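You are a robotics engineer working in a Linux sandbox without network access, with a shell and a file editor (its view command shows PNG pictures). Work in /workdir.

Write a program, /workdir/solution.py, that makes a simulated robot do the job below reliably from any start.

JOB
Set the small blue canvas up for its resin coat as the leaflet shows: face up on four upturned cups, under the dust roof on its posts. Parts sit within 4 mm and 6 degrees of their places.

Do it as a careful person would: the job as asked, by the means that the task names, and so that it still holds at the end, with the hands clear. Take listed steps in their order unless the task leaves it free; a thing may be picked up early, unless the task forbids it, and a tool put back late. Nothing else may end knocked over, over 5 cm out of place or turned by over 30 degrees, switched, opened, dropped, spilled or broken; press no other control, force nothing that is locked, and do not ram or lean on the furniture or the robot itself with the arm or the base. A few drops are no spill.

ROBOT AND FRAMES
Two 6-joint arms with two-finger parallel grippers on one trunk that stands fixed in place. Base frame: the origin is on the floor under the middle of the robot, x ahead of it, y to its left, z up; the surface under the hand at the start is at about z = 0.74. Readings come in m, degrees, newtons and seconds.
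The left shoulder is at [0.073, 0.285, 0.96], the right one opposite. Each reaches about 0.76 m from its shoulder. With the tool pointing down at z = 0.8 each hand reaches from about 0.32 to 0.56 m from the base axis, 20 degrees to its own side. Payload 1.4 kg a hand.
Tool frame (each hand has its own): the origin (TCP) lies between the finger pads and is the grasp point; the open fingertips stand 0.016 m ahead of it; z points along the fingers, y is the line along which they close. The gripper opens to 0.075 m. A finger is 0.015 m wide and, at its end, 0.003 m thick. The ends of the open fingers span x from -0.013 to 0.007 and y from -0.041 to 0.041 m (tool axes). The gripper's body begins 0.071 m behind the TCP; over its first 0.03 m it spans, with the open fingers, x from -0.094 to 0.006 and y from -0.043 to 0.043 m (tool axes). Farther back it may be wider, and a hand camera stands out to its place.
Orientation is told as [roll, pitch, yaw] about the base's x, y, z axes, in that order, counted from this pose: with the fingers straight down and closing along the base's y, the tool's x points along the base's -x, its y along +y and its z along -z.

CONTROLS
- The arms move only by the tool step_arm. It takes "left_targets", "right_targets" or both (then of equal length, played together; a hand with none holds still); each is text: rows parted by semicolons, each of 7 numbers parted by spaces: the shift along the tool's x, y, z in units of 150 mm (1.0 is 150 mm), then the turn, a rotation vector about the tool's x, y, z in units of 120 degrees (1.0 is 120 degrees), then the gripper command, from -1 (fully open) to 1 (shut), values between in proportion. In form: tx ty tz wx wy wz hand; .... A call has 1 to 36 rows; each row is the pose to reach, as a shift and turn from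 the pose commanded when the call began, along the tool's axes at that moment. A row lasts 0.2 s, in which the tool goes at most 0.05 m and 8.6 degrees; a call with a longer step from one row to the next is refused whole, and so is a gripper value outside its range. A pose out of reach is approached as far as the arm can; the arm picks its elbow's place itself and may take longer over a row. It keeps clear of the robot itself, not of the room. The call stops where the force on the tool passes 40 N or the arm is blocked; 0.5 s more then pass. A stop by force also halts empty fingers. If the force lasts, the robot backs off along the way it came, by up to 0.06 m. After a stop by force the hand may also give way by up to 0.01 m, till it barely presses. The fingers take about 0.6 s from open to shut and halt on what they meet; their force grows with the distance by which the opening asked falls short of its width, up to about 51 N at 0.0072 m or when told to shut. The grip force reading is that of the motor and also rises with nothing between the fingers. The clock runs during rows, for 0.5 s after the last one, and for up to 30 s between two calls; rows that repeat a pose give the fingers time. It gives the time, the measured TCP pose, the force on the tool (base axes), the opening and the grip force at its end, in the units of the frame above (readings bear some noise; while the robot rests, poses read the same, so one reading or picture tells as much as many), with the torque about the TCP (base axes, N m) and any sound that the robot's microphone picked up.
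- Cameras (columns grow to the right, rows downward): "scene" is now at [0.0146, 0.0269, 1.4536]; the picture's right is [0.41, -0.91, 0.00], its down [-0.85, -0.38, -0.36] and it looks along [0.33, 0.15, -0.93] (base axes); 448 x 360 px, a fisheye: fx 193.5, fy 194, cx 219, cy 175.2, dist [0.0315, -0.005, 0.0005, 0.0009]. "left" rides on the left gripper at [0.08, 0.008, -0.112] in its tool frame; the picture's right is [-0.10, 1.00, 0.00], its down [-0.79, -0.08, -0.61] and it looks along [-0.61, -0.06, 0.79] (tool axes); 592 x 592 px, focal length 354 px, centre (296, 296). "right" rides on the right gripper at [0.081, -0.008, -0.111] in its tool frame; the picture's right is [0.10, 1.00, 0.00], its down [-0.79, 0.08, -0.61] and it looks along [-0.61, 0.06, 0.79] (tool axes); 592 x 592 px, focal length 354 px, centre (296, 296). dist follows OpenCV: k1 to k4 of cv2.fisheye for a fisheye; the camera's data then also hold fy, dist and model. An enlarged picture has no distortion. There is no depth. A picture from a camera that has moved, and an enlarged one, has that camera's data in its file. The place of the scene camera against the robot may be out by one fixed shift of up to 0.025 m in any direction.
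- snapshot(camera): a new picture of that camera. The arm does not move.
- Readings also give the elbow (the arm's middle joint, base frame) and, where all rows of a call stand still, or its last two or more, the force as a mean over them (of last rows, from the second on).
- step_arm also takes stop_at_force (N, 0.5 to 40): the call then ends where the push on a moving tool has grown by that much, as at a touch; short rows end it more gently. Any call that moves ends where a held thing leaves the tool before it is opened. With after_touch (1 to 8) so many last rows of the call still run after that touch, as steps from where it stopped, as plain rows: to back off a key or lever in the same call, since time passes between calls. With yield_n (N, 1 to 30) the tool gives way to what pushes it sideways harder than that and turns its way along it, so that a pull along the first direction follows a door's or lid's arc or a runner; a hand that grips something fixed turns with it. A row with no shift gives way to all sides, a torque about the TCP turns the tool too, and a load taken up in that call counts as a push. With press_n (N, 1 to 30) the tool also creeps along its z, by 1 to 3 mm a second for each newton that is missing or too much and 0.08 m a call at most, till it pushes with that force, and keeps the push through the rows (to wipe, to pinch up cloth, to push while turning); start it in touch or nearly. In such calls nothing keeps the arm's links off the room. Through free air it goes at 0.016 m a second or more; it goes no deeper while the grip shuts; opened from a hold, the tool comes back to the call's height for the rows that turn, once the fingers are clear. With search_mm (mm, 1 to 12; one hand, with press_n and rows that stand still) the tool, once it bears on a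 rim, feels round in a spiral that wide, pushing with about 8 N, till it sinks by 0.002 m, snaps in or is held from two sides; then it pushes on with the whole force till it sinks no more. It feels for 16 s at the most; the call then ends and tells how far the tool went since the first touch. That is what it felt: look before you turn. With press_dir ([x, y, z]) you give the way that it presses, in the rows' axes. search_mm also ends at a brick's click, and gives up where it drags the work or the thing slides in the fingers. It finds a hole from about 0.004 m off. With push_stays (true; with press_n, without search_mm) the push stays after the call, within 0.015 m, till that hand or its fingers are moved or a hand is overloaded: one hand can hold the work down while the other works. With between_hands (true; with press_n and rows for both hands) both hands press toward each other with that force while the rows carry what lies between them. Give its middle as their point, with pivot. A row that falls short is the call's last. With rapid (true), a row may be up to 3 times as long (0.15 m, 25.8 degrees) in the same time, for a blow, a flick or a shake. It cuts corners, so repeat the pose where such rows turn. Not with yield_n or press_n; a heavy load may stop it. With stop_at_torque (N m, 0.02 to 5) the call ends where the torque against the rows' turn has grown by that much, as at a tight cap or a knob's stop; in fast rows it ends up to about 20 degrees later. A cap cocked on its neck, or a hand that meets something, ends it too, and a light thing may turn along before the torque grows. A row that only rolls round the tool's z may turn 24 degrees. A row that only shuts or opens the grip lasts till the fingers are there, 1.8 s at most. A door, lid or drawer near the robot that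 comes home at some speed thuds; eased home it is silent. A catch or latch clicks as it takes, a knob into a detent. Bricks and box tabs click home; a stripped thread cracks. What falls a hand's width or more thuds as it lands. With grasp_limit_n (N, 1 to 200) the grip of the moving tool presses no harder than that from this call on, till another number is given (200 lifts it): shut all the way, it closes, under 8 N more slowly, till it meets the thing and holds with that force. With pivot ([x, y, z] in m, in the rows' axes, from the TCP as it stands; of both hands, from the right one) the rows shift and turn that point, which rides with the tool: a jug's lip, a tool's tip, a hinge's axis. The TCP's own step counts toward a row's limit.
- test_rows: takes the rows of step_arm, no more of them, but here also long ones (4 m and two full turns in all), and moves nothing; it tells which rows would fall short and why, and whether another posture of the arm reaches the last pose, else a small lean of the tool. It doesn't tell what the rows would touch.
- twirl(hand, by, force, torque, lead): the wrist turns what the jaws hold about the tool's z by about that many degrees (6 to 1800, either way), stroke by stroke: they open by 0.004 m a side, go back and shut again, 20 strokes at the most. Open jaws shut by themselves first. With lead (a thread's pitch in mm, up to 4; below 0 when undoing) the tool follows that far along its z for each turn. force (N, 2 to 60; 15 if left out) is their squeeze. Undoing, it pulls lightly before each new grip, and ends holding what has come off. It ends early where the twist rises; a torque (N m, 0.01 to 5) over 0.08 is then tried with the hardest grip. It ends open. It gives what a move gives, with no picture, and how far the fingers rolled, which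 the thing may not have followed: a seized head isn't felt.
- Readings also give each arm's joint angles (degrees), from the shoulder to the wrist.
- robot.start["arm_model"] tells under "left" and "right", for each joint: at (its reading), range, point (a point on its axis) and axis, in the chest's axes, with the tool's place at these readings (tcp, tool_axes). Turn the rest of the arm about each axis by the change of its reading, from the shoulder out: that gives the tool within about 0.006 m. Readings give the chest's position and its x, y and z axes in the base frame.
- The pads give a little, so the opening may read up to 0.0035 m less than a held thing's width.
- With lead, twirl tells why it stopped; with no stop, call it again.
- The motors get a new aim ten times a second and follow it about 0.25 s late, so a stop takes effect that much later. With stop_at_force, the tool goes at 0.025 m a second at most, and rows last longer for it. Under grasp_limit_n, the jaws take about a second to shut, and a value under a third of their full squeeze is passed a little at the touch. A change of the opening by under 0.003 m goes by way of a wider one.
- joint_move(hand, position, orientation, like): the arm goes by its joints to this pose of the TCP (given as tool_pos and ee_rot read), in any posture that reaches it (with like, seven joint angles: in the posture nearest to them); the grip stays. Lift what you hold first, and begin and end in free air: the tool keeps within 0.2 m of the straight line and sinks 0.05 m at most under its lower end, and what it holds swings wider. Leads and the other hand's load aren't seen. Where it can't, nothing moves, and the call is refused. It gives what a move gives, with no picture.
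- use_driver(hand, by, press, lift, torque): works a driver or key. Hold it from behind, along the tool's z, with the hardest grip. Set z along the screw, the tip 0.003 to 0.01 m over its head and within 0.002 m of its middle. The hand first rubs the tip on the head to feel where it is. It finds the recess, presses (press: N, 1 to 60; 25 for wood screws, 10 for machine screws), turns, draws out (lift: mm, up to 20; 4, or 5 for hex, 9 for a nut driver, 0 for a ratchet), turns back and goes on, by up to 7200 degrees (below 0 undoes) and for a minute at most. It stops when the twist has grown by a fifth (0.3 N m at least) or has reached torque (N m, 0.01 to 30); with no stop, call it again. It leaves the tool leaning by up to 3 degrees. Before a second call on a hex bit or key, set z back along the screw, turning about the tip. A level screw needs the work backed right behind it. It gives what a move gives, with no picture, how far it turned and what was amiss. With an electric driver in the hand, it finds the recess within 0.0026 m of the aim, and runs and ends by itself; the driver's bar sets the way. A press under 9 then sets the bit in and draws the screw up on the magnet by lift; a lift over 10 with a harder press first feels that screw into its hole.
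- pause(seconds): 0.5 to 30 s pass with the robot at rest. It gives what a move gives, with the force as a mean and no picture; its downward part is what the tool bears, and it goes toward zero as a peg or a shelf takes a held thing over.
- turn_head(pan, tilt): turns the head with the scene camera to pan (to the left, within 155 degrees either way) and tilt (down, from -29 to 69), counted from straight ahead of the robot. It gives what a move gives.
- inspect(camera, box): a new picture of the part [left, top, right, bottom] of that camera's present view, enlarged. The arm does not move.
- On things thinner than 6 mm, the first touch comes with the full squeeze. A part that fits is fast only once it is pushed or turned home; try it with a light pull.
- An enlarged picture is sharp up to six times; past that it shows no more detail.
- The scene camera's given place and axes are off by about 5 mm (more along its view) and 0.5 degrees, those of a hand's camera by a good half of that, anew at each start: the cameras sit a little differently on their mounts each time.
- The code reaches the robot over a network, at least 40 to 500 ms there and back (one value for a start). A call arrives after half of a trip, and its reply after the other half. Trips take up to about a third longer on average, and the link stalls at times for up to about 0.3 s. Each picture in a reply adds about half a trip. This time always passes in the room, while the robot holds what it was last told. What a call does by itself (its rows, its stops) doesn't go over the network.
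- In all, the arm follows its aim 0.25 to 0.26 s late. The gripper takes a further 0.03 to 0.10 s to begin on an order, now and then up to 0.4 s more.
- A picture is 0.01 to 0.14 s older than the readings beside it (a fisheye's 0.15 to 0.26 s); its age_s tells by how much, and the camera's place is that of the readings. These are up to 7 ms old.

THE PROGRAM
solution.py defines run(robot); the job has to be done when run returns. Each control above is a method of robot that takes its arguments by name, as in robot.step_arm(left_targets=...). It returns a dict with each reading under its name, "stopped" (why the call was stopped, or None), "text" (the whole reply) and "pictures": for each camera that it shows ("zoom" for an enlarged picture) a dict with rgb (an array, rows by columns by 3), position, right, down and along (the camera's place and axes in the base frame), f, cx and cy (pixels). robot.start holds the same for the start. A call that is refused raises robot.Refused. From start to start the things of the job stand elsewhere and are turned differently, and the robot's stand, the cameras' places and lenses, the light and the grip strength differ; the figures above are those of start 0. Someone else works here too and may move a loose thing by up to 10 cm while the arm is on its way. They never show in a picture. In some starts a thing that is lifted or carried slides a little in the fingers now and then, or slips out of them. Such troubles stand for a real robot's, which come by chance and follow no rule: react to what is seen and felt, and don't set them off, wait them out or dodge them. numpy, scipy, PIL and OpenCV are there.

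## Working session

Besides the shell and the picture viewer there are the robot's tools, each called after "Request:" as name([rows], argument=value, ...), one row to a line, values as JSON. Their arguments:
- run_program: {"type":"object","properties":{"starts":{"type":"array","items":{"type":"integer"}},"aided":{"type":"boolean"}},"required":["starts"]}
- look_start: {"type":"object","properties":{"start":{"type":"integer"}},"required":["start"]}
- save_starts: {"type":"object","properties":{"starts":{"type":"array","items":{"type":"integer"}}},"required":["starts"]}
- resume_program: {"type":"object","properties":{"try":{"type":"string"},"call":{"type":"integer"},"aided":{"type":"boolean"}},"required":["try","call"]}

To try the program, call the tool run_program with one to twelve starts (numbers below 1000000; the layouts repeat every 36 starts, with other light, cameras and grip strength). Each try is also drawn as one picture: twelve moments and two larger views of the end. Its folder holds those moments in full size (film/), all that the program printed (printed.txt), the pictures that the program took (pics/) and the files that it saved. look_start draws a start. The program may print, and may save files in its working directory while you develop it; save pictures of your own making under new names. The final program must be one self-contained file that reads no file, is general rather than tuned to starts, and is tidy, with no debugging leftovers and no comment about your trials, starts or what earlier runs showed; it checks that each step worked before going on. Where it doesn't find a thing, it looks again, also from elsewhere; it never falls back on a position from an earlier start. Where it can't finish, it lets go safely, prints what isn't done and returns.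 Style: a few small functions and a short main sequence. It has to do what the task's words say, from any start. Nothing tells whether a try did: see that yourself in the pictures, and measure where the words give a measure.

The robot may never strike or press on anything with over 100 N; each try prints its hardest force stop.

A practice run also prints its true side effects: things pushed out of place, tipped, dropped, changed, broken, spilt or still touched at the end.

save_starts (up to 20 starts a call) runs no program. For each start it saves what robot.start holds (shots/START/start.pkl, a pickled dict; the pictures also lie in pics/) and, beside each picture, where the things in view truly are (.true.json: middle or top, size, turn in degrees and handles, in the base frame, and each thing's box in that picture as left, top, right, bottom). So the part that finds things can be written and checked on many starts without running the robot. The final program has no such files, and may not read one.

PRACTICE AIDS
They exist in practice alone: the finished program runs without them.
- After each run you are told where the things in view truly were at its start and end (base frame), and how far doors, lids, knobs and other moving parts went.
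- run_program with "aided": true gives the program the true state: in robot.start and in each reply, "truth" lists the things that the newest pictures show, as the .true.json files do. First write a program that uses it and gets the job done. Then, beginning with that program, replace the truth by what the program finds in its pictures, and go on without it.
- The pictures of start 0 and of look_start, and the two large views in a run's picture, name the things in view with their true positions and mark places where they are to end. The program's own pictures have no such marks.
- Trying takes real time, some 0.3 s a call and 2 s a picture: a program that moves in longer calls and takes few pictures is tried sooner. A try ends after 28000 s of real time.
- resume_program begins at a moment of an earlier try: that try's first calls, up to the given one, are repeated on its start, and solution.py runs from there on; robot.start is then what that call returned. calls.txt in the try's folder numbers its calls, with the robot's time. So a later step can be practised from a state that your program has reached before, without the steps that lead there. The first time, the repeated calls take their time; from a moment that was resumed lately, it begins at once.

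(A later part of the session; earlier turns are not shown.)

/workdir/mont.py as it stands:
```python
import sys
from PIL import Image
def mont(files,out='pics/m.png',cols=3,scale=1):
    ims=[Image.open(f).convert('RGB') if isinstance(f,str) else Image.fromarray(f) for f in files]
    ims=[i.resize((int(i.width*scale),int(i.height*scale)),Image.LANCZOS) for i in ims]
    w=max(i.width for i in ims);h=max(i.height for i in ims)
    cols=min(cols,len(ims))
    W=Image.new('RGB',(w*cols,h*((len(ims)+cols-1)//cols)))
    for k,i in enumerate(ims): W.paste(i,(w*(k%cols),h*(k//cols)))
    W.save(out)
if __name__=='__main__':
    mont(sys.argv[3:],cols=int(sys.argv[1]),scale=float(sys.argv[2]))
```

View /workdir/pics/m.png

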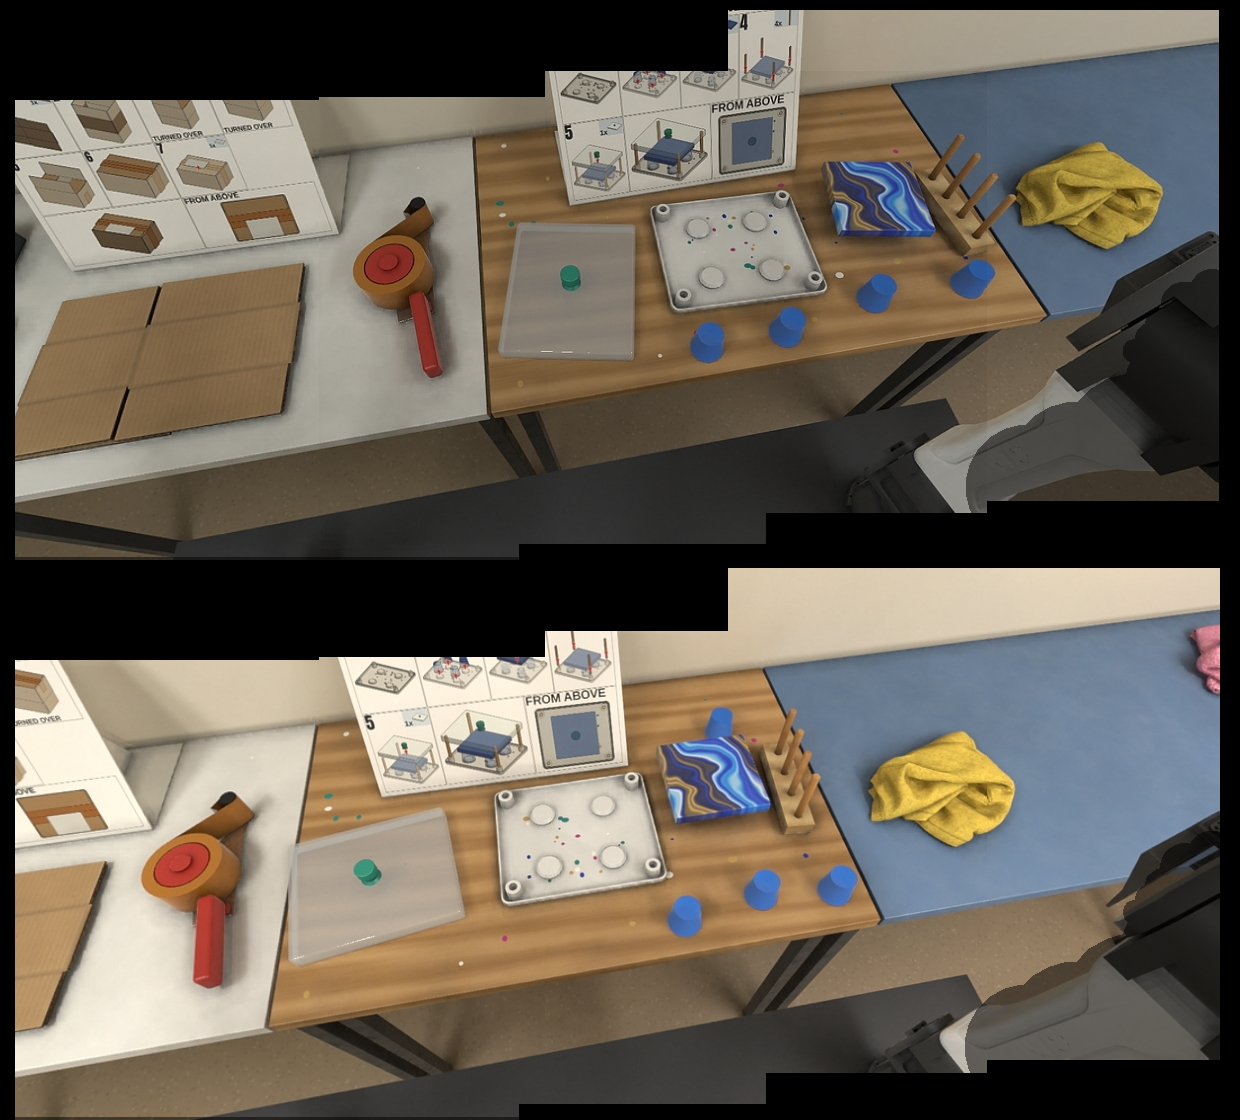

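```bash
cd /workdir && ls -la . src && cat build.sh && cat lib.py && cat src/dbg.py
```

```text
.:
total 224
drwxr-xr-x  8 agent agent  4096 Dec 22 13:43 .
drwxr-xr-x 22 root  root   4096 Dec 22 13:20 ..
drwxr-xr-x  2 agent agent  4096 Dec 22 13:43 __pycache__
-rw-r--r--  1 agent agent  1091 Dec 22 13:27 a1.py
-rw-r--r--  1 agent agent  2968 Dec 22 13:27 a2.py
-rw-r--r--  1 agent agent  2466 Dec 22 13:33 a3.py
-rw-r--r--  1 agent agent  2037 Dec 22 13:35 a4.py
-rw-r--r--  1 agent agent  1384 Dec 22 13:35 a5.py
-rw-r--r--  1 agent agent  1841 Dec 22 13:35 a6.py
-rw-r--r--  1 agent agent  1690 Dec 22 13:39 a7.py
-rw-r--r--  1 agent agent  2177 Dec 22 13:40 a8.py
-rw-r--r--  1 agent agent  2086 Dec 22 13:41 a9.py
-rwxr-xr-x  1 agent agent   131 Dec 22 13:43 build.sh
-rw-r--r--  1 agent agent 75035 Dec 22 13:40 cal.pkl
-rw-r--r--  1 agent agent   527 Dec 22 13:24 dump.py
-rw-r--r--  1 agent agent 23459 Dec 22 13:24 dump.txt
-rw-r--r--  1 agent agent   269 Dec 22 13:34 lib.py
-rw-r--r--  1 agent agent   596 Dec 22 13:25 mont.py
drwxr-xr-x  2 agent agent  4096 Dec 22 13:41 pics
drwxr-xr-x 14 agent agent  4096 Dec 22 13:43 runs
drwxr-xr-x 26 agent agent  4096 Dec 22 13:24 shots
-rw-r--r--  1 agent agent 35468 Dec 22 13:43 solution.py
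drwxr-xr-x  2 agent agent  4096 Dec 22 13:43 src
drwxr-xr-x  3 agent agent  4096 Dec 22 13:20 start0

src:
total 68
drwxr-xr-x 2 agent agent  4096 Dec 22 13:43 .
drwxr-xr-x 8 agent agent  4096 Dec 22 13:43 ..
-rw-r--r-- 1 agent agent  1681 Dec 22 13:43 10_geom.py
-rw-r--r-- 1 agent agent  8002 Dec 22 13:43 20_vision.py
-rw-r--r-- 1 agent agent  8279 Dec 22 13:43 30_shapes.py
-rw-r--r-- 1 agent agent  3781 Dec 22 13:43 40_kin.py
-rw-r--r-- 1 agent agent 10006 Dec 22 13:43 50_arm.py
-rw-r--r-- 1 agent agent  3501 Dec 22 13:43 60_bench.py
-rw-r--r-- 1 agent agent  1640 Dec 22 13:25 base0.py
-rw-r--r-- 1 agent agent  1793 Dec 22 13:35 dbg.py
-rw-r--r-- 1 agent agent   948 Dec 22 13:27 kin0.py
-rw-r--r-- 1 agent agent   854 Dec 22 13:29 mot0.py
#!/bin/bash
# build.sh [extra files appended]
cd /workdir; cat src/[1-9]*.py "$@" > solution.py; python3 -m py_compile solution.py
import glob,pickle,sys,json,time
for f in sorted(glob.glob('/workdir/src/[1-9]*.py'))+['/workdir/src/dbg.py']: exec(compile(open(f).read(),f,'exec'))
from mont import mont
np.set_printoptions(precision=2,suppress=True,linewidth=200)
MM=np.array([1000,1000,1000,1,1,1])
def campose(c): 
    u,_,vt=np.linalg.svd(np.array([c['right'],c['down'],c['along']]).T)
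    return pose(c['position'],u@vt)
def draw(view,shape,at,img=None,col=(255,0,0)):
    img=view.rgb.copy() if img is None else img
    e=shape((inv(at)@view.at)[:3,3]); px=view.pixels(apply(at,e[:,:3]))
    ok=sample(view.free,px[None])[0]>0
    for p in px[ok]: cv2.circle(img,(int(p[0]*16),int(p[1]*16)),14,col,-1,cv2.LINE_AA,4)
    return img
def fitdims(data,mk,D,keys,spread=(.012,.012,.012,3,3,3),reaches=(14,12,10,8,6,5,4,4,3,3,3)):
    data=[list(d) for d in data]; D=dict(D); S=np.diag(spread); n=len(keys)
    for reach in reaches:
        A=[];b=[];W=[]
        for j,(v,at) in enumerate(data):
            eye=(inv(at)@v.at)[:3,3]; e=mk(D)(eye)
            seen=sample(v.free,v.pixels(apply(at,e[:,:3]))[None])[0]>0
            st,rates=crossings(v,e,at,reach); off,w=nearest_edges(st,reach)
            J=np.zeros((len(off),n+6*len(data))); J[:,n+6*j:n+6*j+6]=rates@S
            for i,k in enumerate(keys):
                for eps in (1e-9,-1e-9):
                    e2=mk({**D,k:D[k]+eps})(eye)
                    if len(e2)==len(e): break
                J[:,i]=np.sum((e2-e)[seen,:3]/eps*rates[:,:3],1)*.002
            A.append(J);b.append(off);W.append(w)
        A=np.vstack(A);b=np.concatenate(b);W=np.concatenate(W);x=np.zeros(A.shape[1])
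        for _ in range(5):
            t=W/(1+((b-A@x)/(reach/3))**2)**2
            H=A.T*t@A+np.eye(len(x)); x=np.linalg.solve(H,A.T@(t*b))
        for i,k in enumerate(keys): D[k]+=x[i]*.002
        for j,d in enumerate(data): d[1]=d[1]@from_vector(S@x[n+6*j:n+6*j+6])
    sd=np.sqrt(np.diag(inv(H)))
    print({k:(round(float(D[k])*1000,2),round(float(sd[i])*2,2)) for i,k in enumerate(keys)},np.mean(abs(b-A@x)<1.5))
    return D,data
```

```bash
cd /workdir && cat src/10_geom.py src/20_vision.py src/30_shapes.py
```

```text
import itertools

import cv2
import numpy as np
from numpy.linalg import inv, norm
from scipy import ndimage
from scipy.optimize import least_squares
from scipy.spatial.transform import Rotation


class Trouble(Exception):
    """A step did not work as meant."""


# ---------------------------------------------------------------- poses (4 x 4; m, degrees)


def pose(place=(0, 0, 0), axes=np.eye(3)):
    out = np.eye(4)
    out[:3, :3], out[:3, 3] = axes, place
    return out


def shift(x=0, y=0, z=0):
    return pose((x, y, z))


def turn(axis, degrees):
    i, j = {"x": (1, 2), "y": (2, 0), "z": (0, 1)}[axis]
    c, s = np.cos(np.radians(degrees)), np.sin(np.radians(degrees))
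    out = np.tile(np.eye(4), np.shape(degrees) + (1, 1))
    out[..., i, i], out[..., i, j], out[..., j, i], out[..., j, j] = c, -s, s, c
    return out


def from_vector(v):
    """The pose of a shift and a rotation vector, six numbers in all."""
    return pose(v[:3], Rotation.from_rotvec(v[3:], degrees=True).as_matrix())


def to_vector(at):
    return np.r_[at[:3, 3], Rotation.from_matrix(at[:3, :3]).as_rotvec(degrees=True)]


def apply(at, points):
    """Points moved by a pose, or a list of points moved by each of many poses."""
    place = at[:3, 3] if at.ndim == 2 else at[..., None, :3, 3]
    return np.asarray(points) @ np.swapaxes(at[..., :3, :3], -1, -2) + place


def yaw(at):
    return np.degrees(np.arctan2(at[1, 0] - at[0, 1], at[0, 0] + at[1, 1]))


def lean(at):
    return np.degrees(np.arccos(np.clip(at[2, 2], -1, 1)))


def wrap(degrees, period=360):
    return (degrees + period / 2) % period - period / 2


def apart(a, b):
    return norm(a[:2, 3] - b[:2, 3])


# ---------------------------------------------------------------- fitting outlines to pictures
# An edge point is a row of: place, tangent, outward direction, and the change of
# (brightness, warmth, greenness) on crossing it outward; no change given means any change.


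class View:
    """A pinhole picture, its camera's pose and the pixels that the robot does not cover."""

    def __init__(self, picture, at):
        self.rgb, self.at, self.f = picture["rgb"], at, picture["f"]
        self.centre = np.array([picture["cx"], picture["cy"]]) - .5
        r, g, b = cv2.split(np.log(cv2.GaussianBlur(self.rgb.astype(np.float32), (0, 0), .9) + 12))
        self.tone = cv2.merge([(r + g + b) / 3, r - b, g - r])
        self.free = np.zeros(r.shape, np.uint8)
        self.free[3:-3, 3:-3] = 1

    def pixels(self, points):
        local = apply(inv(self.at), points)
        return self.centre + self.f * local[..., :2] / np.maximum(local[..., 2:], .005)

    def cover(self, points):
        hull = cv2.convexHull(self.pixels(points).astype(np.int32))
        cv2.fillConvexPoly(self.free, hull, 0)


def sample(image, pixels):
    return cv2.remap(image, np.float32(pixels), None, cv2.INTER_LINEAR, borderMode=cv2.BORDER_REPLICATE)


def crossings(view, edges, at, reach):
    """Edge strength along each visible point's normal, and the point's motion with the pose."""
    points, axes = apply(at, edges[:, :3]), at[:3, :3]
    seen = sample(view.free, view.pixels(points)[None])[0] > 0
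    if seen.sum() < 8:
        return np.zeros((0, 2 * reach + 1)), np.zeros((0, 6))
    edges, points = edges[seen], points[seen]
    pixels = view.pixels(points)
    rates = np.stack([view.pixels(points + 1e-5 * axis) - pixels for axis in axes.T], 1) / 1e-5
    normal = np.einsum("na,nap->np", edges[:, 3:6], rates)[:, ::-1] * [1, -1]
    pull = np.einsum("nap,np->na", rates, normal)
    scale = (np.sign(np.sum(pull * edges[:, 6:9], 1)) / (norm(normal, axis=1) + 1e-9))[:, None]
    normal, pull = normal * scale, pull * scale
    line = sample(view.tone, pixels[:, None] + normal[:, None] * np.arange(-reach - 2, reach + 3)[:, None])
    change, expected = line[:, 4:] - line[:, :-4], edges[:, 9:]
    size = np.sum(expected ** 2, 1)[:, None]
    strength = np.where(size > 0, np.einsum("nkc,nc->nk", change, expected) / (size + 1e-9),
                        norm(change, axis=2) / .15)
    return strength, np.c_[pull, np.radians(np.cross(edges[:, :3], pull))]


def search(view, edges, at, spread):
    """The move within spread (a 6 x n root of a covariance) that lays most points on edges."""
    _, rates = crossings(view, edges, at, 1)
    mean, cov = np.zeros(spread.shape[1]), np.eye(spread.shape[1]) * 1.5
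    if not len(rates):
        return mean
    rates = rates @ spread
    reach = int(np.clip(3.5 * np.median(norm(rates, axis=1)), 8, 160))
    strength = np.clip(crossings(view, edges, at, reach)[0], 0, 1)
    draws = np.random.default_rng(0).standard_normal((3000, len(mean)))
    for _ in range(9):
        moves = mean + draws @ np.linalg.cholesky(cov).T
        offsets = moves @ rates.T
        width = max(1., .3 * np.median(offsets.std(0)))
        soft = ndimage.gaussian_filter1d(ndimage.maximum_filter1d(strength, int(2 * width) | 1), width / 2)
        soft[:, [0, -1]] = 0
        index = np.clip(np.rint(offsets).astype(int) + reach, 0, 2 * reach)
        score = soft[np.arange(len(rates)), index].mean(1) - .004 * np.sum(moves ** 2, 1)
        best = moves[np.argsort(-score)[:60]]
        mean, cov = best.mean(0), np.atleast_2d(np.cov(best.T)) + .1 * cov
    return best[0]


def nearest_edges(strength, reach):
    """Per point: the offset of the likeliest edge in pixels, and its strength up to 1."""
    left, mid, right = strength[:, :-2], strength[:, 1:-1], strength[:, 2:]
    offset = np.arange(1 - reach, reach) + (right - left) / np.maximum(2 * (2 * mid - left - right), 1e-6)
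    peak = np.where((mid >= left) & (mid >= right) & (mid > .25), np.minimum(mid, 1), 0)
    best = np.arange(len(mid)), np.argmax(peak * np.exp(-(offset / reach) ** 2 * 2), 1)
    return np.where(peak[best] > 0, offset[best], reach), peak[best]


class Fit:
    """A shape fitted to views: its pose, that pose's covariance, the share of its edges found."""

    def __init__(self, views, shape, guess, spread, coarse=True):
        spread = np.diag(spread) if np.ndim(spread) == 1 else spread
        move = np.zeros(spread.shape[1])
        if coarse:
            move = search(views[0], shape((inv(guess) @ views[0].at)[:3, 3]), guess, spread)
        for reach in (9, 6, 4, 3, 3):
            at = guess @ from_vector(spread @ move)
            found = [crossings(view, shape((inv(at) @ view.at)[:3, 3]), at, reach) for view in views]
            offset, weight = nearest_edges(np.vstack([f[0] for f in found]), reach)
            rates = np.vstack([f[1] for f in found]) @ spread
            wanted = offset + rates @ move
            for _ in range(4):
                trust = weight / (1 + ((wanted - rates @ move) / (reach / 3)) ** 2) ** 2
                information = rates.T * trust @ rates + np.eye(len(move))
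                move = np.linalg.solve(information, rates.T @ (trust * wanted))
        self.at = guess @ from_vector(spread @ move)
        self.cov = spread @ inv(information) @ spread.T
        self.count = np.sum((weight > 0) & (abs(wanted - rates @ move) < 1.5))
        self.share = self.count / max(len(weight), 20)
        self.surprise = norm(move)


def edge_maps(view, change, warmth, blur):
    """For 16 directions: where an edge of that kind, with that warmth inside it, is near."""
    maps = []
    for angle in np.arange(16) * np.pi / 8:
        outer, inner = (cv2.warpAffine(view.tone, np.array([[1, 0, -d * np.cos(angle)], [0, 1, -d * np.sin(angle)]]),
                                       view.free.shape[::-1], borderMode=cv2.BORDER_REPLICATE) for d in (1.5, -1.5))
        step = outer - inner
        strength = step @ change / (change @ change) if any(change) else norm(step, axis=2) / .15
        maps.append(strength * (warmth[0] < inner[..., 1]) * (inner[..., 1] < warmth[1]) * view.free)
    maps = np.float32(np.clip(maps, 0, 1) * (maps > .9 * np.max(maps, 0)))
    return np.array([cv2.blur(cv2.dilate(m, np.ones((blur, blur))), (3, 3)) for m in maps])


def candidates(view, shape, warmth, places, turns, count):
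    """The likeliest poses of a shape among a grid of places and a list of turns."""
    maps, best, best_turn = {}, np.zeros(places.shape[:2]), np.zeros(places.shape[:2], int)
    for (k, turned), strip in itertools.product(enumerate(turns), np.array_split(range(len(places)), 4)):
        edges = shape(apply(inv(turned), view.at[:3, 3] - places[strip].mean((0, 1))))
        edges = edges[np.linspace(0, len(edges) - 1, 56).astype(int)]
        points = places[strip][:, :, None] + apply(turned, edges[:, :3])
        pixels = view.pixels(points)
        along, out = (view.pixels(points + .001 * edges[:, i:i + 3] @ turned[:3, :3].T) - pixels for i in (3, 6))
        flip = np.sign(along[..., 1] * out[..., 0] - along[..., 0] * out[..., 1])
        sector = np.rint(np.arctan2(-along[..., 0] * flip, along[..., 1] * flip) * 8 / np.pi).astype(int) % 16
        u, v = np.moveaxis(np.clip(pixels + .5, 0, np.array(view.free.shape[::-1]) - 1).astype(int), -1, 0)
        score = 0
        for i, change in enumerate(edges[:, 9:]):
            if tuple(change) not in maps:
                maps[tuple(change)] = edge_maps(view, change, warmth, 7)
            score = score + maps[tuple(change)][sector[..., i], v[..., i], u[..., i]]
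        best_turn[strip] = np.where(score > best[strip], k, best_turn[strip])
        best[strip] = np.maximum(score, best[strip])
    poses = []
    for _ in range(count):
        i, j = np.unravel_index(best.argmax(), best.shape)
        poses.append(pose(places[i, j]) @ turns[best_turn[i, j]])
        best[norm(places - places[i, j], axis=2) < .03] = 0
    return poses


# ---------------------------------------------------------------- the parts' shapes
# A part's frame lies in the middle of its foot, z upward.

WARMER, COLDER, BRIGHTER, DARKER, REDDER, ANY = np.array(
    [[0, .25, 0], [0, -.2, 0], [.2, 0, 0], [-.1, 0, 0], [0, 0, -.3], [0, 0, 0]])


def ring(radius, z, change, half=(0, 0), centre=(0, 0), gap=.004):
    """Edge points of a level circle or, with half sides, of a rounded rectangle."""
    count = int(np.clip(1.6 * radius / gap, 0 if any(half) else 6, 12))
    rows = []
    for k, (sx, sy) in enumerate([(1, 1), (-1, 1), (-1, -1), (1, -1)]):
        corner, following = np.multiply(half, (sx, sy)), np.multiply(half, (-sy, sx))
        steps = int(norm(following - corner) / gap + .1)
        rows += [[*corner, k + (i + .5) / count] for i in range(count)]
        rows += [[*(corner + (following - corner) * (i + .5) / steps), k + 1] for i in range(steps)]
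    x, y, quarter = np.array(rows).T
    c, s, o = np.cos(quarter * np.pi / 2), np.sin(quarter * np.pi / 2), np.zeros(len(x))
    return np.c_[centre[0] + x + radius * c, centre[1] + y + radius * s, o + z,
                 -s, c, o, c, s, o, np.tile(change, (len(x), 1))]


def outline(eye, low, high, change, sides=0, ends=(True, True), **where):
    """Silhouette, seen from eye, of the solid between two rings, each given as (radius, z)."""
    foot = ring(*low, change, **where)
    rise = foot[:, 6:9] * (high[0] - low[0]) + [0, 0, high[1] - low[1]]
    top = foot + np.pad(rise, ((0, 0), (0, 9)))
    facing = np.sum(np.cross(foot[:, 3:6], rise) * (eye - foot[:, :3]), 1) > 0
    parts = [foot[(facing == (eye[2] > low[1])) & bool(ends[0])], top[(facing != (eye[2] > high[1])) & bool(ends[1])]]
    if sides:
        middle = np.r_[where.get("centre", (0, 0)), low[1]]
        slope, away = (high[0] - low[0]) / (high[1] - low[1]), eye - middle
        cosine = (low[0] + slope * away[2]) / (norm(away[:2]) + 1e-9)
        for sign in (1, -1) if abs(cosine) < 1 else ():
            angle = np.arctan2(away[1], away[0]) + sign * np.arccos(cosine)
            out = np.array([np.cos(angle), np.sin(angle), 0])
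            up = out * slope + [0, 0, 1]
            parts.append([np.r_[middle + out * low[0] + up * (high[1] - low[1]) * (i + .5) / sides,
                                up, out, change] for i in range(sides)])
    return np.vstack(parts)


CORNERS = np.array([(1, 1), (-1, 1), (-1, -1), (1, -1)])
PADS, SOCKETS = CORNERS * .05, CORNERS * (.105, .085)
SLOTS = [(0, y) for y in (-.066, -.022, .022, .066)]
TABLE, FLOOR, SOCKET_TOP, BLOCK_TOP = .74, .004, .026, .035
CUP_HEIGHT, CANVAS_HALF, CANVAS_THICK, POST_LENGTH, SKIRT = .045, .075, .018, .12, .014
LEAFLET_FACE = shift(y=-.094) @ turn("x", 62)
FINGER = np.array([[7.3, 1.9, 13.2], [7.1, 6.6, -12.6], [6.9, 23, -51.2],
                   [-5.1, .3, 16.5], [-18.4, .3, 1.8], [-28.2, .3, -14]]) / 1000


def tray_edges(eye):
    return np.vstack([outline(eye, (.012, 0), (.012, .014), WARMER, half=(.113, .093))]
                     + [ring(.0061, SOCKET_TOP, BRIGHTER, centre=c) for c in SOCKETS]
                     + [ring(.0116, SOCKET_TOP, DARKER, centre=c) for c in SOCKETS]
                     + [ring(.0202, .0076, DARKER, centre=c) for c in PADS])


def cup_edges(eye):
    return outline(eye, (.0255, 0), (.0189, CUP_HEIGHT), WARMER, sides=6, gap=.003)


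def canvas_edges(eye):
    return outline(eye, (.002, .0005), (.002, .0175), WARMER, half=(.073, .073), gap=.003)


def post_edges(eye, start=.002):
    return outline(eye, (.0059, start), (.0059, .118), ANY, sides=24, ends=(start < .01, True))


def holder_edges(eye):
    return ring(.001, .026, ANY, half=(.021, .085))


def full_holder_edges(eye):
    return np.vstack([holder_edges(eye)] + [
        outline(eye, (.0059, .026), (.0059, .122), ANY, sides=16, ends=(False, True), centre=c) for c in SLOTS])


def knob_edges(eye):
    return outline(eye, (.014, .04), (.014, .051), REDDER, sides=3, ends=(False, True), gap=.002)


def roof_edges(eye):
    return np.vstack([outline(eye, (.006, 0), (.006, .017), WARMER, half=(.113, .093)), knob_edges(eye)])


def leaflet_edges(_):
    edges = ring(.001, 0, DARKER * 1.5, half=(.209, .147), centre=(0, .148), gap=.008)
    axes = LEAFLET_FACE[:3, :3].T
    return np.c_[apply(LEAFLET_FACE, edges[:, :3]), edges[:, 3:6] @ axes, edges[:, 6:9] @ axes, edges[:, 9:]]


def finger_edges(width):
    rows = []
    for side in (1, -1):
        p = (FINGER + [0, width / 2, 0]) * [1, side, 1]
        rows += [np.r_[p[0] - [0, side * .001, 0], 0, 1, 0, 1, 0, 1, .3, 0, 0]] * 3
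        rows += [np.r_[p[i] + (p[i + 1] - p[i]) * t, p[i + 1] - p[i], 0, side * out, 0, .3, 0, 0]
                 for i, out in [(0, 1), (1, 1), (3, -1), (4, -1)] for t in np.linspace(.08, .92, 12)]
    return np.array(rows)


def solid(half_x, half_y, low, high, rounding=0, at=np.eye(4)):
    """An upright box with rounded corners: its middle's pose, half sizes and corner radius."""
    return at @ shift(z=(low + high) / 2), np.array([half_x, half_y, (high - low) / 2]), rounding


def rod(radius, low, high, centre=(0, 0)):
    return solid(radius, radius, low, high, radius, shift(*centre))


def distance(points, solids):
    """Each point's distance from the nearest solid, negative inside."""
    flat, least = np.reshape(points, (-1, 3)), 1.
    for at, half, rounding in solids:
        x, y, z = (abs(apply(inv(at), flat)) - half + [rounding, rounding, 0]).T
        side = np.hypot(np.maximum(x, 0), np.maximum(y, 0)) + np.minimum(np.maximum(x, y), 0) - rounding
        least = np.minimum(least, np.hypot(np.maximum(side, 0), np.maximum(z, 0))
                           + np.minimum(np.maximum(side, z), 0))
    return np.broadcast_to(least, len(flat)).reshape(np.shape(points)[:-1])


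# name: edges, solids, turn that leaves it looking the same, range of its colour's warmth
KINDS = {
    "tray": (tray_edges, [solid(.125, .105, 0, .014, .012)] + [rod(.012, 0, SOCKET_TOP, c) for c in SOCKETS],
             180, (-.3, .6)),
    "cup": (cup_edges, [rod(.0255, 0, .015), rod(.0235, .015, .03), rod(.021, .03, CUP_HEIGHT)], 0, (-2, -.1)),
    "canvas": (canvas_edges, [solid(CANVAS_HALF, CANVAS_HALF, 0, CANVAS_THICK)], 90, (-3, .5)),
    "block": (None, [solid(.05, .05, 0, BLOCK_TOP)], 90, None),
    "holder": (holder_edges, [solid(.022, .086, 0, .026)], 180, (.35, 1.2)),
    "post": (post_edges, [rod(.006, 0, POST_LENGTH)], 0, (.5, 1.3)),
    "roof": (roof_edges, [solid(.119, .099, 0, .017), rod(.014, .017, .052)], 180, (-.3, .65)),
    "leaflet": (leaflet_edges, [solid(.21, .149, -.06, 0, at=LEAFLET_FACE @ shift(y=.149)),
                                solid(.2, .085, 0, .03)], 360, (-.3, .6)),
}


class Part:
    """A thing on the table, with its pose as last seen."""

    def __init__(self, name, at=None):
        self.name, self.at = name, at
        self.edges, self.body, self.period, self.warmth = KINDS[name]

    def solids(self, at=None):
        return [((self.at if at is None else at) @ own, half, rounding) for own, half, rounding in self.body]

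    def corners(self, at=None):
        signs = np.array(list(itertools.product((1, -1), repeat=3)))
        return np.vstack([apply(own, signs * half) for own, half, _ in self.solids(at)])

    def shell(self):
        """Points spread over its body, in its own frame."""
        points = []
        for own, half, rounding in self.body:
            grid = np.array(list(itertools.product(*[np.linspace(-h, h, int(h / .012) + 2) for h in half])))
            if rounding == half[0]:
                grid[:, :2] /= np.maximum(norm(grid[:, :2], axis=1, keepdims=True) / rounding, 1)
            points.append(apply(own, grid[(grid[:, 2] < half[2]) | (half[2] > .02)]))
        return np.vstack(points)

    def unhidden(self, at, others):
        """Its shape at that pose, less the edge points that other parts hide."""
        solids = [s for other in others if other is not self for s in other.solids()]

        def shape(eye):
            edges = self.edges(eye)
            rays = eye - edges[:, :3]
            steps = np.arange(.004, .12, .004)[:, None, None] * rays / norm(rays, axis=1)[:, None]
            return edges[distance(apply(at, edges[:, :3] + steps), solids).min(0) > .001]
        return shape
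```

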